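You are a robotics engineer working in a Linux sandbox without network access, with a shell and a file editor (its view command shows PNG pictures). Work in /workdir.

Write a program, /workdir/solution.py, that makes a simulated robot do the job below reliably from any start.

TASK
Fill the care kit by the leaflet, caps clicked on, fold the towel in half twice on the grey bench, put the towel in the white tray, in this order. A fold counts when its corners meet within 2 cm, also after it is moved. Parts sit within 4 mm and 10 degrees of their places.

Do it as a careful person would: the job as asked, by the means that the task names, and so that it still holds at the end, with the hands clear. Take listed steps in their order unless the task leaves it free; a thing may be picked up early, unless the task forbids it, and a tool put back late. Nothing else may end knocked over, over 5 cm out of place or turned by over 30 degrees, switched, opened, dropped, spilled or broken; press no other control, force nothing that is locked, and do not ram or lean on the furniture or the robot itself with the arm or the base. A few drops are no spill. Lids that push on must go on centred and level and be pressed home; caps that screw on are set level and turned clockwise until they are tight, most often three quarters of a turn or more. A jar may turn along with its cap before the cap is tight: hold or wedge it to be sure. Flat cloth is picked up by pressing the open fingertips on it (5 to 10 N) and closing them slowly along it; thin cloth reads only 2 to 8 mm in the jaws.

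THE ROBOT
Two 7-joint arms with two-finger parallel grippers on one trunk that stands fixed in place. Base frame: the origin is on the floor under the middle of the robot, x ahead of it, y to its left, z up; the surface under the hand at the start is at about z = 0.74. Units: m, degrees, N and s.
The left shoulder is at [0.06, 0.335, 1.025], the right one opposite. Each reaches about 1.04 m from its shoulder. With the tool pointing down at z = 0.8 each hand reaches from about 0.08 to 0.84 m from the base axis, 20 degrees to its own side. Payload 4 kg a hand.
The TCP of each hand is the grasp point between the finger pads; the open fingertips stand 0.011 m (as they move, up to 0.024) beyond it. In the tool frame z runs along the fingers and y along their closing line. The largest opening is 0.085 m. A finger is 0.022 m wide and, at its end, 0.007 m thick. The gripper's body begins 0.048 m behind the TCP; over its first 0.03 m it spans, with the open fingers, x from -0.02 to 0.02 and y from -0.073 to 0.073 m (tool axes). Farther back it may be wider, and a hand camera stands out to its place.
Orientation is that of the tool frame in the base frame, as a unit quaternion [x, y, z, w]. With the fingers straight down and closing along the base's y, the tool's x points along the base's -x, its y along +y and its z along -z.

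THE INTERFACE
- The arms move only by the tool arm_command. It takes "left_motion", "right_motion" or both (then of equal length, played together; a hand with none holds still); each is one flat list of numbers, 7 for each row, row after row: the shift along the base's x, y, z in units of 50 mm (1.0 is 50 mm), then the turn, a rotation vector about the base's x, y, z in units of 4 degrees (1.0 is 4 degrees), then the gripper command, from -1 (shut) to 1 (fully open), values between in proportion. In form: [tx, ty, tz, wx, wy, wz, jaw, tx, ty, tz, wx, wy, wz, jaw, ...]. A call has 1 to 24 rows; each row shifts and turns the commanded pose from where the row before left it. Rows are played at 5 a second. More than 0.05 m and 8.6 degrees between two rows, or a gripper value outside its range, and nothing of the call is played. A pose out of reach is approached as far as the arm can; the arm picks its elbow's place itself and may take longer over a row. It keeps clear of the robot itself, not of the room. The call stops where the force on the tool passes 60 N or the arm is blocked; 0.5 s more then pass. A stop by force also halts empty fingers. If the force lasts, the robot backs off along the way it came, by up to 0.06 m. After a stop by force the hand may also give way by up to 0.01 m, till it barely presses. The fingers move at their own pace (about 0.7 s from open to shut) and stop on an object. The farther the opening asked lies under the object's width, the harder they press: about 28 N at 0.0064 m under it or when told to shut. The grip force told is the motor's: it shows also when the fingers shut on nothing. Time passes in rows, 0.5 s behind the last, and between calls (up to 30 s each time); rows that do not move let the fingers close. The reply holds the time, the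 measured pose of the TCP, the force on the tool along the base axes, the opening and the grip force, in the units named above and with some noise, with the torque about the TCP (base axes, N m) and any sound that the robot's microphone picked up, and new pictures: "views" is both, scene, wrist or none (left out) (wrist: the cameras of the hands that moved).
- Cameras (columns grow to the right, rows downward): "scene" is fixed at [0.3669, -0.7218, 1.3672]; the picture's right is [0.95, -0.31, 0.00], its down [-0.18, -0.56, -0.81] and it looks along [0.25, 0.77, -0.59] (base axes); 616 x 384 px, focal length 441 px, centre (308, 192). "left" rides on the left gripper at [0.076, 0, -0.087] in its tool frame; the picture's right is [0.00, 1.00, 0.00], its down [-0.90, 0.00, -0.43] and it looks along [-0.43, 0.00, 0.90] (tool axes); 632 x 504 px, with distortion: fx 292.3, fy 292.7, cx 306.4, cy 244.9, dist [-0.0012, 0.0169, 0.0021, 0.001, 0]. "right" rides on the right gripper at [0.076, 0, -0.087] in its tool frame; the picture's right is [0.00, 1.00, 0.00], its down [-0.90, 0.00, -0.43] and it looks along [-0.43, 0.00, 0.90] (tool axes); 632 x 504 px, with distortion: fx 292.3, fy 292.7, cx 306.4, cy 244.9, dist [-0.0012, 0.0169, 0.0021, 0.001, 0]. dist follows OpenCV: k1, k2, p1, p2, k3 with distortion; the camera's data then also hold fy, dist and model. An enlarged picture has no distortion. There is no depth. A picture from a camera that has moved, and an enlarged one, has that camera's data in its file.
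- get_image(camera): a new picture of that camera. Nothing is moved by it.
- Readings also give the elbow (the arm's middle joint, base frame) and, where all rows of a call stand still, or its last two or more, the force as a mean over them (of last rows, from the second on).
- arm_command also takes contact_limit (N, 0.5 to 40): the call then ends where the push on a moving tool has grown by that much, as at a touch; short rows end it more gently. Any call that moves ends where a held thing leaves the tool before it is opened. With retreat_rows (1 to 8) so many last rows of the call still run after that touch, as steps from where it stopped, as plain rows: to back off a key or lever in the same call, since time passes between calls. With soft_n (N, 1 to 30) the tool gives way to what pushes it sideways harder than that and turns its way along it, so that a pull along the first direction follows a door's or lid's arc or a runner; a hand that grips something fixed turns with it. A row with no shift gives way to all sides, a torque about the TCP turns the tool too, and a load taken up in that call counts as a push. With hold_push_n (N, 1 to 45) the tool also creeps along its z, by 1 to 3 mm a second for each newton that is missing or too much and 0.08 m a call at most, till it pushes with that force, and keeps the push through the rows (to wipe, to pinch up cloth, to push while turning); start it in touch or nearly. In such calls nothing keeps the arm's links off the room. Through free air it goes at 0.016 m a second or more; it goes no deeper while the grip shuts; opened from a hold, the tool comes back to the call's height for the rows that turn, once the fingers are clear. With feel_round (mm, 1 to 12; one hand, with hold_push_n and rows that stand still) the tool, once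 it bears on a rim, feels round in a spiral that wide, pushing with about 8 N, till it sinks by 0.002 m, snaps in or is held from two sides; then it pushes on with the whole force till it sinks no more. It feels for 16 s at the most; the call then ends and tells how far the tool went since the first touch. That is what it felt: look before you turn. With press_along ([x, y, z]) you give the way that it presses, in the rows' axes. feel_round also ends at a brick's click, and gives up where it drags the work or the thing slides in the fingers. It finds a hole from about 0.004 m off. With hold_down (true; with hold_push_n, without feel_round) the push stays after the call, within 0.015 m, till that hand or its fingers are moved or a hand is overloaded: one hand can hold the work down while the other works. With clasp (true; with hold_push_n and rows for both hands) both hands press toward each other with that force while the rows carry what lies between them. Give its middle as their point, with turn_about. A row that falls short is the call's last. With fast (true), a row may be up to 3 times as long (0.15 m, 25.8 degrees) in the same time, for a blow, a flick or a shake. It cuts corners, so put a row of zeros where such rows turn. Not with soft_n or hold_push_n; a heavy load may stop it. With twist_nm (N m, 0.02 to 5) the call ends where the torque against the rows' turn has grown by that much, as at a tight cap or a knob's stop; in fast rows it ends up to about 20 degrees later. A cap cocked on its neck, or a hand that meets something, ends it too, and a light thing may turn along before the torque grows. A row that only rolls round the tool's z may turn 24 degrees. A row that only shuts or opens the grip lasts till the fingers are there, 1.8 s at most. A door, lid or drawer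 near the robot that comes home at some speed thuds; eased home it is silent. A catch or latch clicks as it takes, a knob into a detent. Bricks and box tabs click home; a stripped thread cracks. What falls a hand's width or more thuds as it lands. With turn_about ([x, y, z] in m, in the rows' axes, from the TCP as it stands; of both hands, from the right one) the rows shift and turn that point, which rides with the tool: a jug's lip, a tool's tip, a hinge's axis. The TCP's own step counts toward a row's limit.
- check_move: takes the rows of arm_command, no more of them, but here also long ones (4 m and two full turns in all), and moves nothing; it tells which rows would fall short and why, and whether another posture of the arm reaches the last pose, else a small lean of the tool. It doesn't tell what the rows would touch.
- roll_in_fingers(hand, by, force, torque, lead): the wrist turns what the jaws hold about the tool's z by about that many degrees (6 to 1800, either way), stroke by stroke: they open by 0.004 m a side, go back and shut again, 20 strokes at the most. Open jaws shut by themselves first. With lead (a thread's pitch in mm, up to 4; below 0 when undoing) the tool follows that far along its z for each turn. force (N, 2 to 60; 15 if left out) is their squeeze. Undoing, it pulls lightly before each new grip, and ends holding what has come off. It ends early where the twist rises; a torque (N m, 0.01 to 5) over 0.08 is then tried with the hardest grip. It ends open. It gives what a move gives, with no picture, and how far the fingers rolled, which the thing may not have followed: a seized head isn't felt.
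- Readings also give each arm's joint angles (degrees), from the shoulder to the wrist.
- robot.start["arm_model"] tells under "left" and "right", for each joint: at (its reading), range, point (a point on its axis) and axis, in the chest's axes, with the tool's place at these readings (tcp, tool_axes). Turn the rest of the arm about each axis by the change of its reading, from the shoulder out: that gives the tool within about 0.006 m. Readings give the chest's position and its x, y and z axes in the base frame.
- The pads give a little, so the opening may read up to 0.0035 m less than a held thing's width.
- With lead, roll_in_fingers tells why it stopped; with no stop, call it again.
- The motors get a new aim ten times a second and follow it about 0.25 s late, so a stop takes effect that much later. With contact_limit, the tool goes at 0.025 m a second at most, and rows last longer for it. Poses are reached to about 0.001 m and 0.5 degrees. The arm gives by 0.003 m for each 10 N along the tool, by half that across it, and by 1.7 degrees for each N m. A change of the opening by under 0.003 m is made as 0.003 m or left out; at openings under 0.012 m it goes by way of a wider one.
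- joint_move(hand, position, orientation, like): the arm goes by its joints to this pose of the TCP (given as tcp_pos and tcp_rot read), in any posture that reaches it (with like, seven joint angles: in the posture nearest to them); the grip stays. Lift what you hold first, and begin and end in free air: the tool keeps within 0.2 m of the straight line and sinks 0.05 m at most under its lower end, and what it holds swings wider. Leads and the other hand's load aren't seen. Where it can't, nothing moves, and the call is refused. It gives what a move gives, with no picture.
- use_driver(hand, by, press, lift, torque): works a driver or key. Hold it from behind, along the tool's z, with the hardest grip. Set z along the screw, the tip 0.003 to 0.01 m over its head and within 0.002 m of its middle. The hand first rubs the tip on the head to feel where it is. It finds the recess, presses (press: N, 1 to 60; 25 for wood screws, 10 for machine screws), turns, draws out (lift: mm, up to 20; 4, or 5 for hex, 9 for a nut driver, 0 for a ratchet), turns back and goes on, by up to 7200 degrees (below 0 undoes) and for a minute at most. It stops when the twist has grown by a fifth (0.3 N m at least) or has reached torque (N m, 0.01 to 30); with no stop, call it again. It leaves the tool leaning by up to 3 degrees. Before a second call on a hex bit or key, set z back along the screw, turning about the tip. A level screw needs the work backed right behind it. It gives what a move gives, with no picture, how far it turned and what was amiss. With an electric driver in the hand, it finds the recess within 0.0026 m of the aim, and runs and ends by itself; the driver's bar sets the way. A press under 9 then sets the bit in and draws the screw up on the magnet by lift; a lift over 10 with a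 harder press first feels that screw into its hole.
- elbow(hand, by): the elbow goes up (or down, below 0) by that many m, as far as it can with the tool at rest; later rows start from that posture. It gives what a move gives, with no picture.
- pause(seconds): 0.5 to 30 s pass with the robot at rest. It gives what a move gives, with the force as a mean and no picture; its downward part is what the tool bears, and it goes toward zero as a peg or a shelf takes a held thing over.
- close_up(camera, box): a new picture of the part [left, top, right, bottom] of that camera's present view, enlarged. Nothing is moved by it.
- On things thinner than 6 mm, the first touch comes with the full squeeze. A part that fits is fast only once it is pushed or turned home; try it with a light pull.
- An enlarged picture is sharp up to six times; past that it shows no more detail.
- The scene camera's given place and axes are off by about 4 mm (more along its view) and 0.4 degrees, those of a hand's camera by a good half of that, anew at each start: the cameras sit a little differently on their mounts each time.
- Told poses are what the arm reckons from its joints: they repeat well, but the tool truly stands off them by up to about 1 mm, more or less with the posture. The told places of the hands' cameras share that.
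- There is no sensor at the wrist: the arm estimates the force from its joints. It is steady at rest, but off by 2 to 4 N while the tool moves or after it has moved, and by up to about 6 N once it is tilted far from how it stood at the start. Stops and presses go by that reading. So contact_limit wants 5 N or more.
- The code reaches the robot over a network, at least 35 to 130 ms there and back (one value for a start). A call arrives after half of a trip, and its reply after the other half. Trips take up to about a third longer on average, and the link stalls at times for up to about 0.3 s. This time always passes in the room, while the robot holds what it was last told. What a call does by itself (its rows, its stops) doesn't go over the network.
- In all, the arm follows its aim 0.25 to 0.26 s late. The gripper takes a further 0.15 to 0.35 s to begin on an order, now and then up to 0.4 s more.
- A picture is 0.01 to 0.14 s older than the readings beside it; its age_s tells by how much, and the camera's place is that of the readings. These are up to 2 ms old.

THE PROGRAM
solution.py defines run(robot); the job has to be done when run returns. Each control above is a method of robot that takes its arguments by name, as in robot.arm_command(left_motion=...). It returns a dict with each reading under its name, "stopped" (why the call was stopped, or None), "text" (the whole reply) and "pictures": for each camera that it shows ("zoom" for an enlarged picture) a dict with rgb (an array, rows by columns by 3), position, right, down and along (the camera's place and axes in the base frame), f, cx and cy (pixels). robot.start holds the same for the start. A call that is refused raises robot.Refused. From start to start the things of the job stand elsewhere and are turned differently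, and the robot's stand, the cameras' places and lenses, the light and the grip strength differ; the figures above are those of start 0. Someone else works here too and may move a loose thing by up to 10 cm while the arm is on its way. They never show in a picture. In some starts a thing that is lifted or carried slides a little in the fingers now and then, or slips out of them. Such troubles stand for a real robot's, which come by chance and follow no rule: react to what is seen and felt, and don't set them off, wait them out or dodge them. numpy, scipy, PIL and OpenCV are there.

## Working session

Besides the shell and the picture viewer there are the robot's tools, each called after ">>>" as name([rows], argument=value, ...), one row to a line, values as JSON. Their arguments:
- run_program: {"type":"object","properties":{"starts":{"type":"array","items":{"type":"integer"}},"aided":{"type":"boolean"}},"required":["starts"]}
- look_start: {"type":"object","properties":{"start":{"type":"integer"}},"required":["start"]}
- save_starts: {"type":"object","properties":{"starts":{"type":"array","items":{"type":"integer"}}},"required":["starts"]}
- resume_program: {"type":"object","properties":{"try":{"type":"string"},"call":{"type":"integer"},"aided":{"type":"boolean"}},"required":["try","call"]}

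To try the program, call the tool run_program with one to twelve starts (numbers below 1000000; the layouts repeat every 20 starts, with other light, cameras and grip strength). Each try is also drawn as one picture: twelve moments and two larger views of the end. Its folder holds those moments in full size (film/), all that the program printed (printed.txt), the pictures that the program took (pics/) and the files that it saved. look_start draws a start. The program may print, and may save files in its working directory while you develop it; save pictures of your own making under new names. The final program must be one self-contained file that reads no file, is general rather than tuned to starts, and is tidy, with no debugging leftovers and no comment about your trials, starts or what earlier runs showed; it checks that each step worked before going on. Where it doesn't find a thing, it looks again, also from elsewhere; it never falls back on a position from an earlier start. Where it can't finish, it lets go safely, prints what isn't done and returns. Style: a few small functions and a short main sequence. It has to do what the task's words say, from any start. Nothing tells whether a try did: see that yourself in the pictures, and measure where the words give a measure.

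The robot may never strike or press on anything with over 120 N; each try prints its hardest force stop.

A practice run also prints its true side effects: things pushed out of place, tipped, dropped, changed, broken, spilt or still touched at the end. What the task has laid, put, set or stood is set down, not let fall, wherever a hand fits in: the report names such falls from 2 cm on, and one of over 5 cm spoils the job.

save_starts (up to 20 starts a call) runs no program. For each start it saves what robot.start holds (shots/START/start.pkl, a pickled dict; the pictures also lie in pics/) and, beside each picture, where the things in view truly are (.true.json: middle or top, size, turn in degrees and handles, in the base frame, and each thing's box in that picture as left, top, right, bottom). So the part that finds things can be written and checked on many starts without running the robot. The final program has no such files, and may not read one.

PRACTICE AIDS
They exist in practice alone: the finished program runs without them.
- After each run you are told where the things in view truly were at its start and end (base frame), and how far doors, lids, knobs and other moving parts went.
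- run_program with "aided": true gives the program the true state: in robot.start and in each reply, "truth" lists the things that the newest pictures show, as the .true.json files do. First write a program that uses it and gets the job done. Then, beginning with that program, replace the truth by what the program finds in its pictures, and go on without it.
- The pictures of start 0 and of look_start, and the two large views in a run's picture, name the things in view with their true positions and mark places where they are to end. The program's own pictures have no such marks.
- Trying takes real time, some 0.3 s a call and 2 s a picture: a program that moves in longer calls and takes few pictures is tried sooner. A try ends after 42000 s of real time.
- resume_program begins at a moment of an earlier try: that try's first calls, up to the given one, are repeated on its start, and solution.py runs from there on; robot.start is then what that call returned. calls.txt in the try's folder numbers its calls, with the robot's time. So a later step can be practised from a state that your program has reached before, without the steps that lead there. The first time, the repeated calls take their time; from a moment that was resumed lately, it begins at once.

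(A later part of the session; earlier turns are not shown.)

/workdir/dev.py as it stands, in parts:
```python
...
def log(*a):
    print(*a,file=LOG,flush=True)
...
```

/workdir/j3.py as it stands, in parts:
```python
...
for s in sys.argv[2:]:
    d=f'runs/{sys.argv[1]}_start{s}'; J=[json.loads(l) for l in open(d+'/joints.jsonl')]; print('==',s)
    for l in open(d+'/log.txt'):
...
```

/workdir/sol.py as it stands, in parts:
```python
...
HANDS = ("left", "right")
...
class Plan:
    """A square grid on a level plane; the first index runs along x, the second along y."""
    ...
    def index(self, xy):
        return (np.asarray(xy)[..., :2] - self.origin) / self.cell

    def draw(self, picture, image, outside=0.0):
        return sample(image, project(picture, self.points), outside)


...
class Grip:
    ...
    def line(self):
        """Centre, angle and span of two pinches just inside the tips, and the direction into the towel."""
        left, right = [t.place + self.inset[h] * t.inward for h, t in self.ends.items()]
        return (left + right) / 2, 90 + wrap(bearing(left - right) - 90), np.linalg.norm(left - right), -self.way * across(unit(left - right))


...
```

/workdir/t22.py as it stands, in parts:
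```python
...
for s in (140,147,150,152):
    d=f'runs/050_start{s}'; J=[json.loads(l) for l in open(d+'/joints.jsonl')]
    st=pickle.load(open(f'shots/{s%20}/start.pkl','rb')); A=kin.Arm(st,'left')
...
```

View /workdir/viz/a.png

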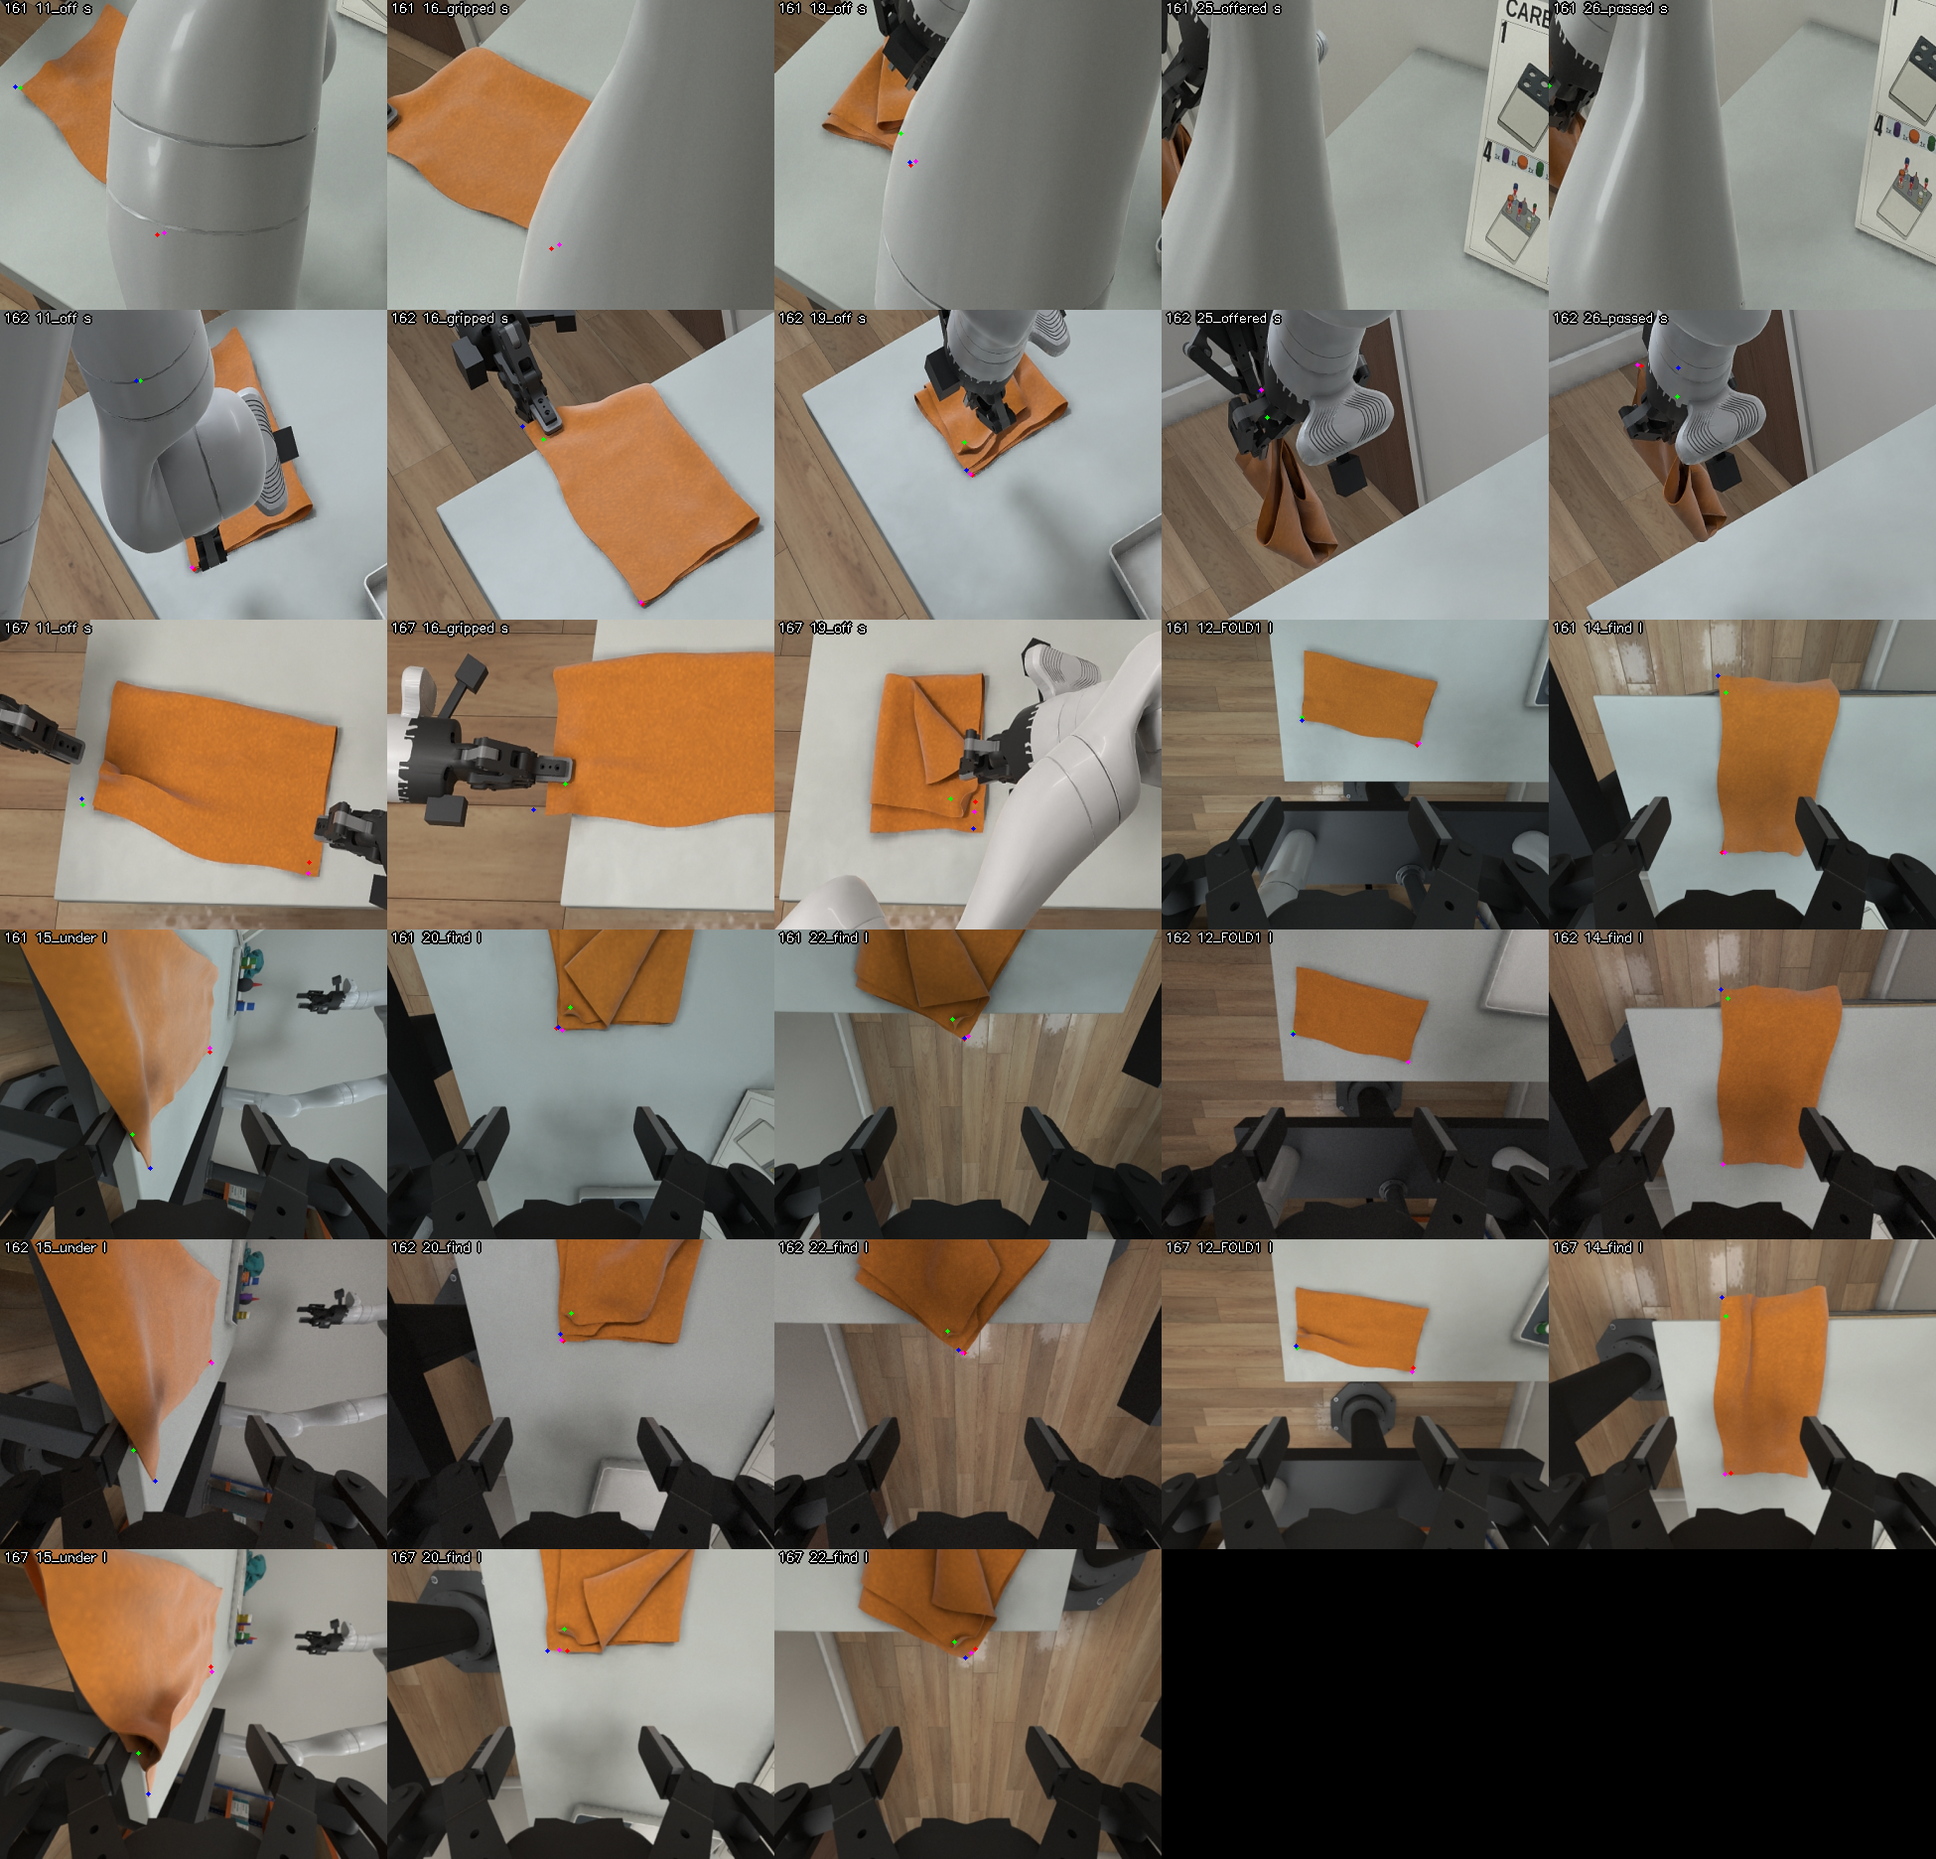

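```bash
cd /workdir && cat > dr.py <<'E'
"""droop of the corners after the slide for fold 2: own corner numbers and (y-left, z)"""
import sys,glob,numpy as np,dev
for run in sys.argv[1:]:
  for d in sorted(glob.glob(f'runs/{run}_start*')):
    s=int(d.split('start')[-1]); left=(dev.BENCH[s%20][1]+0.6425)*1000
    L=open(d+'/log.txt').read().split('\n'); out=[]; k=0
    for i,l in enumerate(L):
        tag=l.split(' ')[0]
        if ' real' not in l: continue
        try: c=np.array(eval(L[i+1].strip().split(']]')[0]+']]'))
        except Exception: continue
        if tag=='lifted': out.append('P')
        if tag=='shut': out.append('w%s'%l.split('|l')[1].split('|')[0].split('w')[-1].strip()+'/'+l.split('w')[-1])
        if tag=='FOLD1': k=1
        if tag=='slid' and k<2:
            j=np.argsort(-c[:,1])[:1+k]; j=j[np.argsort(c[j,2])]
            out.append(('S2' if k else 's1')+''.join(f' c{m}({c[m,1]-left:.0f},{c[m,2]})' for m in j)); k*=2
    print(run,s,' '.join(out))
E
python3 dr.py 049 050 052
```

```text
049 120 w3.5/2.6 P s1 c2(26,-6) P S2 c1(20,-18) c2(26,2)
049 121 w2.8/3.2 P s1 c2(30,-3) P S2 c1(22,-14) c2(28,-1)
049 122 w8.8/3.5 P s1 c2(29,-5) P S2 c1(5,-27) c2(25,-1)
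049 123 w2.8/3.8 P s1 c2(28,-6) P s1 c1(13,-19) P S2 c2(26,-11) c1(18,-5)
049 124 w3.6/2.7 P s1 c2(28,-7) P S2 c1(28,-7) c2(20,3)
049 125 w3.8/3.5 P s1 c2(29,-6) P s1 c1(5,-16) P S2 c2(25,-14) c1(7,1)
049 126 w7.2/2.0 P s1 c2(27,-2) P S2 c1(19,-24) c2(28,-4)
049 127 w3.2/6.0 P s1 c2(26,-7) P S2 c1(22,-17) c2(23,2)
049 128 w3.2/7.2 P s1 c2(28,-3) P S2 c1(14,-23) c2(27,-7)
049 130 w7.2/4.0 P s1 c2(30,-4) P S2 c1(11,-26) c2(26,2)
049 133 w2.9/3.6 P s1 c2(29,-7) P S2 c1(14,-21) c2(27,-2)
049 138 w3.6/4.3 P s1 c2(27,-5) P
050 140 w5.8/6.8 P s1 c2(28,-9) P S2 c1(16,-21) c2(26,0)
050 141 w2.8/6.4 P s1 c2(28,-4) P S2 c1(6,-21) c2(26,-4)
050 142 w7.6/4.9 P s1 c2(28,-2) P s1 c1(8,-25) P S2 c2(27,-11) c1(19,-6)
050 143 w3.2/3.2 P s1 c2(27,-2) P s1 c1(15,-21) P S2 c2(25,-16) c1(19,-9)
050 144 w4.4/3.2 P s1 c2(28,-6) P S2 c1(28,-8) c2(24,0)
050 145 w7.6/3.6 P s1 c2(28,-4) P s1 c1(8,-27) P S2 c2(20,-19) c1(21,-17)
050 146 w7.5/2.4 P s1 c2(22,1) P S2 c1(20,-13) c2(20,2)
050 147 w4.4/6.4 P s1 c2(29,-7) P S2 c1(10,-22) c2(28,-4)
050 149 w8.1/3.6 P s1 c2(26,-7) P s1 c1(-4,1) s1 c1(12,-2) P S2 c2(26,-15) c1(8,1)
050 150 w4.4/6.1 P s1 c2(26,-17) P S2 c1(19,-18) c2(27,-7)
050 151 w8.5/3.2 P s1 c2(28,-7) P S2 c1(28,-14) c2(28,-7)
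050 152 w4.0/10.7 P s1 c2(29,-4) P s1 c1(23,-24) P S2 c2(29,-5) c1(24,-3)
052 160 w3.3/8.1 P s1 c2(26,-7) P S2 c1(22,-12) c2(20,2)
052 161 w3.2/4.0 P s1 c2(26,-12) P S2 c1(6,-23) c2(26,-2)
052 162 w7.6/4.3 P s1 c2(29,-3) P S2 c1(15,-22) c2(26,-11)
052 165 w5.6/5.6 P s1 c2(28,-5) P S2 c1(11,-26) c2(32,-6)
052 166 w3.5/8.0 P s1 c2(27,0) P S2 c1(11,-22) c2(25,1)
052 167 w4.3/10.8 P s1 c2(29,-9) P S2 c1(8,-25) c2(31,-6)
052 168 w4.8/5.2 P s1 c2(26,-5) P S2 c1(26,-12) c2(25,-1)
052 169 w4.9/3.5 P s1 c2(28,-9) P S2 c1(18,-17) c2(26,-3)
052 170 w3.2/8.0 P w6.9/2.3 P w6.9/3.7 P s1 c3(-8,1) s1 c3(-9,1) s1 c3(-9,1)
052 172 w8.1/3.9 P s1 c2(29,-11) P S2 c1(13,-20) c2(27,-2)
052 178 w7.3/3.2 P s1 c2(27,-3) P S2 c1(20,-24) c2(33,-7)
052 179 w5.0/7.6 P w2.6/7.3 P w2.3/5.9 P s1 c2(22,-9) P
```

```bash
cd /workdir && cat > v5.py <<'E'
import sys,glob,pickle,json,re,numpy as np,cv2
from sol import *
from dev import loadpic
tiles=[]
for s in sys.argv[2:]:
    d=f'runs/{sys.argv[1]}_start{s}'
    a=pickle.load(open(d+'/snap_00_look.pkl','rb')); J=[json.loads(l) for l in open(d+'/joints.jsonl')]
    t=float(re.search(r'pressed\s+t([\d.]+)',open(d+'/log.txt').read())[1]); r=[r for r in J if abs(r['t']-t)<0.1][0]
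    c=a['corners']; plan=Plan(c.mean(axis=0),0.16,0.0006,0.745); im=plan.draw(a['wide']['left'],a['wide']['left']['rgb'])[::-1,::-1,::-1].copy()
    px=lambda p:tuple(int(v) for v in (plan.size-1-plan.index(p))[::-1])
    for j,k in enumerate(c): cv2.circle(im,px(k),4,[(0,0,255),(0,255,0),(255,0,0),(255,0,255)][j],-1)
    for h in HANDS:
        R=Rotation.from_quat(r[h]['q'])
        for sd in(-1,1):
            e=[np.array(r[h]['p'])+R.apply([x,sd*0.022,0.022]) for x in(-0.011,0.011)]; cv2.line(im,px(e[0]),px(e[1]),(0,0,0),2)
    tiles.append(im)
    b=pickle.load(open(d+'/snap_02_look.pkl','rb')); c=b['corners']; plan=Plan(c.mean(axis=0),0.2,0.00075,0.745); im=plan.draw(b['wide']['left'],b['wide']['left']['rgb'])[::-1,::-1,::-1].copy()
    for j,k in enumerate(c): cv2.circle(im,px(k),4,[(0,0,255),(0,255,0),(255,0,0),(255,0,255)][j],-1)
    tiles.append(im)
tiles=[cv2.resize(t,(440,440)) for t in tiles]
cv2.imwrite('viz/a.png',np.vstack([np.hstack(tiles[0::2]),np.hstack(tiles[1::2])]))
E
python3 v5.py 052 161 162 168 170
```

```text
(no output)
```

View /workdir/viz/a.png

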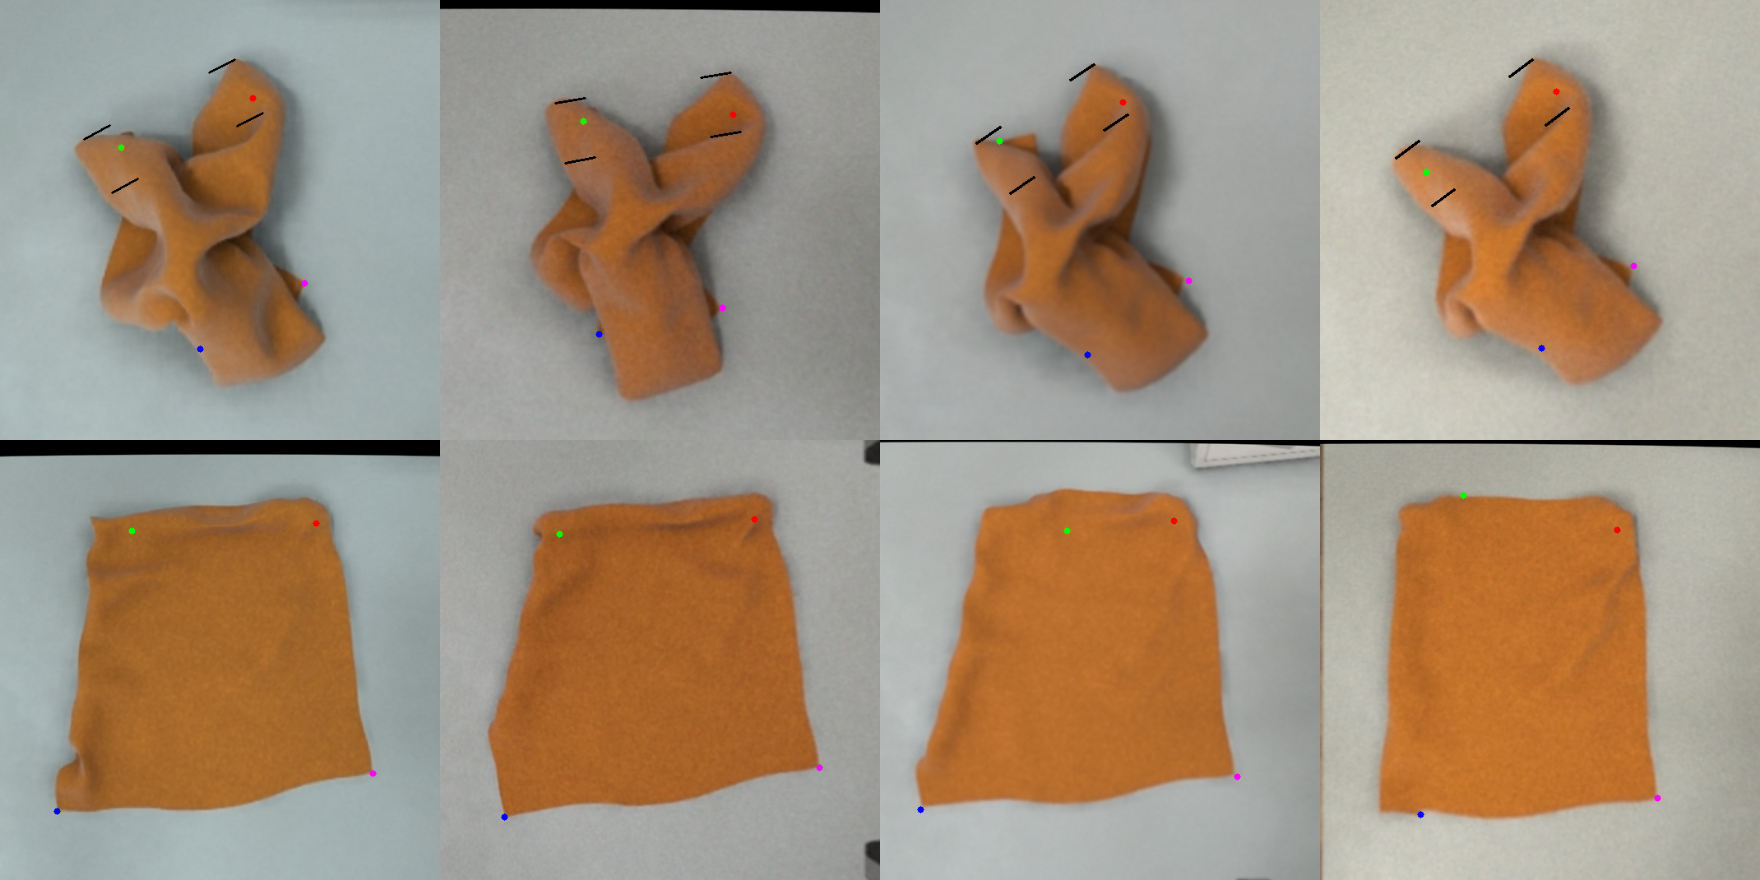

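```bash
cd /workdir && cat > f3.py <<'E'
"""corners at a tag relative to the lowest one"""
import sys,glob,numpy as np
for run in sys.argv[2:]:
  for d in sorted(glob.glob(f'runs/{run}_start*')):
    L=open(d+'/log.txt').read().split('\n'); out=[]
    for i,l in enumerate(L):
        tag=l.split(' ')[0]
        if ' real' in l and tag in sys.argv[1].split(','):
            c=np.array(eval(L[i+1].strip().split(']]')[0]+']]')); m=c[3]*[1,1,0]
            out.append(tag[:5]+' '+' '.join(f'{j}:'+','.join(map(str,c[j]-m)) for j in(0,2,1)))
    if out: print(run,d.split('start')[-1],' | '.join(out))
E
python3 f3.py FOLD2 049 050; python3 f3.py over,FOLD2 052; cat exp_reach3.py | head -30; cat runs/039*/printed.txt runs/039*/log.txt 2>/dev/null | cut -c1-200 | head -12
```

```text
049 121 FOLD2 0:-2,1,1 2:15,-13,1 1:17,-7,11
049 122 FOLD2 0:-15,8,3 2:0,-2,4 1:-9,26,30
049 123 FOLD2 0:0,-4,7 2:20,-9,10 1:32,-1,12
049 124 FOLD2 0:-12,6,1 2:14,-5,4 1:8,-2,5
049 125 FOLD2 0:-5,1,9 2:17,-9,6 1:32,14,12
049 126 FOLD2 0:-10,8,1 2:0,3,8 1:14,9,18
049 128 FOLD2 0:-5,2,3 2:-6,-2,5 1:-2,8,22
049 130 FOLD2 0:-8,3,6 2:18,-28,1 1:20,-5,31
049 133 FOLD2 0:-7,3,4 2:-3,-5,6 1:3,4,16
050 140 FOLD2 0:-4,2,3 2:1,-12,1 1:6,-4,14
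050 141 FOLD2 0:-1,0,1 2:9,-2,9 1:-14,51,31
050 142 FOLD2 0:-9,-2,8 2:22,-17,11 1:14,-15,14
050 143 FOLD2 0:-7,-2,3 2:-25,-7,1 1:26,-25,12
050 144 FOLD2 0:-7,2,2 2:-2,-4,4 1:-7,2,7
050 145 FOLD2 0:-7,0,1 2:-3,1,11 1:-2,-4,11
050 146 FOLD2 0:-3,5,3 2:23,-5,5 1:36,-2,13
050 147 FOLD2 0:-5,3,3 2:5,-2,4 1:-15,25,26
050 149 FOLD2 0:-3,-19,8 2:22,-24,2 1:11,-7,15
050 150 FOLD2 0:2,-1,7 2:31,-14,5 1:31,-6,11
050 151 FOLD2 0:2,1,1 2:-2,7,4 1:61,102,18
050 152 FOLD2 0:-5,-3,3 2:31,-15,7 1:24,-18,9
052 160 over 0:-7,6,1 2:-11,29,15 1:-4,27,31 | FOLD2 0:-8,6,1 2:-15,25,2 1:-12,25,14
052 161 over 0:-7,2,4 2:-5,12,22 1:8,30,17 | FOLD2 0:-7,2,3 2:-5,4,5 1:11,28,18
052 162 over 0:2,-2,4 2:-4,13,25 1:10,31,14 | FOLD2 0:2,-2,2 2:-1,7,4 1:13,32,15
052 165 over 0:-7,6,5 2:-4,19,33 1:3,32,19 | FOLD2 0:-7,6,4 2:0,1,5 1:4,33,15
052 167 over 0:10,-1,1 2:-11,1,16 1:9,32,10 | FOLD2 0:10,-1,1 2:-16,-1,1 1:8,27,23
052 168 over 0:2,2,5 2:-9,21,22 1:-3,21,34 | FOLD2 0:3,2,3 2:-8,14,4 1:-3,15,6
052 169 over 0:-8,2,1 2:-8,13,22 1:-7,16,33 | FOLD2 0:-8,2,1 2:-19,8,1 1:-24,15,11
052 172 over 0:3,1,1 2:-3,14,21 1:16,25,19 | FOLD2 0:2,2,1 2:2,2,5 1:20,28,18
052 178 over 0:-2,5,2 2:-4,10,31 1:18,21,33 | FOLD2 0:-2,5,1 2:-5,-1,3 1:14,9,17
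import sys; sys.path.insert(0,'/workdir')
import sol, dev, json
from sol import *
def run(robot):
    arms=Arms(robot); H=0.15
    def chk(*goals):
        m={}
        for hand in goals[0]:
            nodes=[arms.pose[hand]]+[g[hand] for g in goals]
            m[hand+'_motion']=rows(nodes[0],[p for a,b in zip(nodes,nodes[1:]) for p in np.linspace(a,b,4)[1:]])
        tx=robot.check_move(**m)['text'].replace('\n',' '); open('full.txt','a').write(tx[:500]+'\n')
        if 'short' not in tx: return 'ok'
        import re
        k=re.findall(r'short by ([\d.]+)',tx); return 'X'+(k[0] if k else '')+('a' if 'other arm' in tx else 'b' if 'body' in tx else '?')
    for C in (np.array([0.36,-0.05]),np.array([0.44,0.15])):
        home={'left':pose([C[0]+0.05,C[1]+0.2,1.0],270),'right':pose([C[0]+0.05,C[1]-0.2,1.0],180)}
        arms.move(home,step=0.05)
        for op in (0.0,0.04):
          for lean in (0,15,30,45):
            o=[]
            for tilt,ro in ((45,0.03),(45,0.06),(58,0.03)):
              for v in (0.03,0.045,0.06,0.08,0.10):
                L=touch_pose(C+[0.05,v],0.0 if op else 0.03,270,(0,-lean),op)
                lower=np.array([0,-np.cos(np.radians(tilt)),-np.sin(np.radians(tilt))])*ro/2
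                R=tip_pose(at_height(C+[0.05,0.02],BENCH_Z+0.008)-lower,180,(0,tilt),ro)
                r=chk({'left':changed(L,0.05*UP),'right':changed(R,(0,-0.1,0.05))},{'left':L,'right':R})
                o.append(f'{v*1000:.0f}:{r}')
                if r=='ok': break
              o.append('|')
            dev.log(C,'op',op,'lean',lean,*o)
0.202 -0.05 ['X0.14', 'X0.19', 'X0.24', 'X0.14', 'X0.19']
0.202 0.03 ['X0.18', 'X0.22', 'X0.27', 'X0.20', 'X0.23']
0.202 0.08 ['X0.21', 'X0.25', 'X0.29', 'X0.24', 'X0.27']
0.202 0.13 ['X0.25', 'X0.28', 'X0.33', 'X0.28', 'X0.31']
0.202 0.18 ['X0.30', 'X0.32', 'X0.36', 'X0.33', 'X0.35']
0.202 0.23 ['X0.34', 'X0.36', 'X0.40', 'X0.38', 'X0.40']
0.252 -0.05 ['X0.18', 'X0.23', 'ok0.28', 'X0.19', 'X0.24']
0.252 0.03 ['X0.21', 'ok0.26', 'ok0.31', 'X0.23', 'ok0.27']
0.252 0.08 ['X0.24', 'ok0.28', 'ok0.33', 'ok0.27', 'ok0.30']
0.252 0.13 ['ok0.28', 'ok0.31', 'ok0.36', 'ok0.31', 'ok0.34']
0.252 0.18 ['ok0.32', 'ok0.35', 'ok0.39', 'ok0.35', 'ok0.38']
0.252 0.23 ['ok0.36', 'ok0.39', 'ok0.43', 'ok0.39', 'ok0.42']
```

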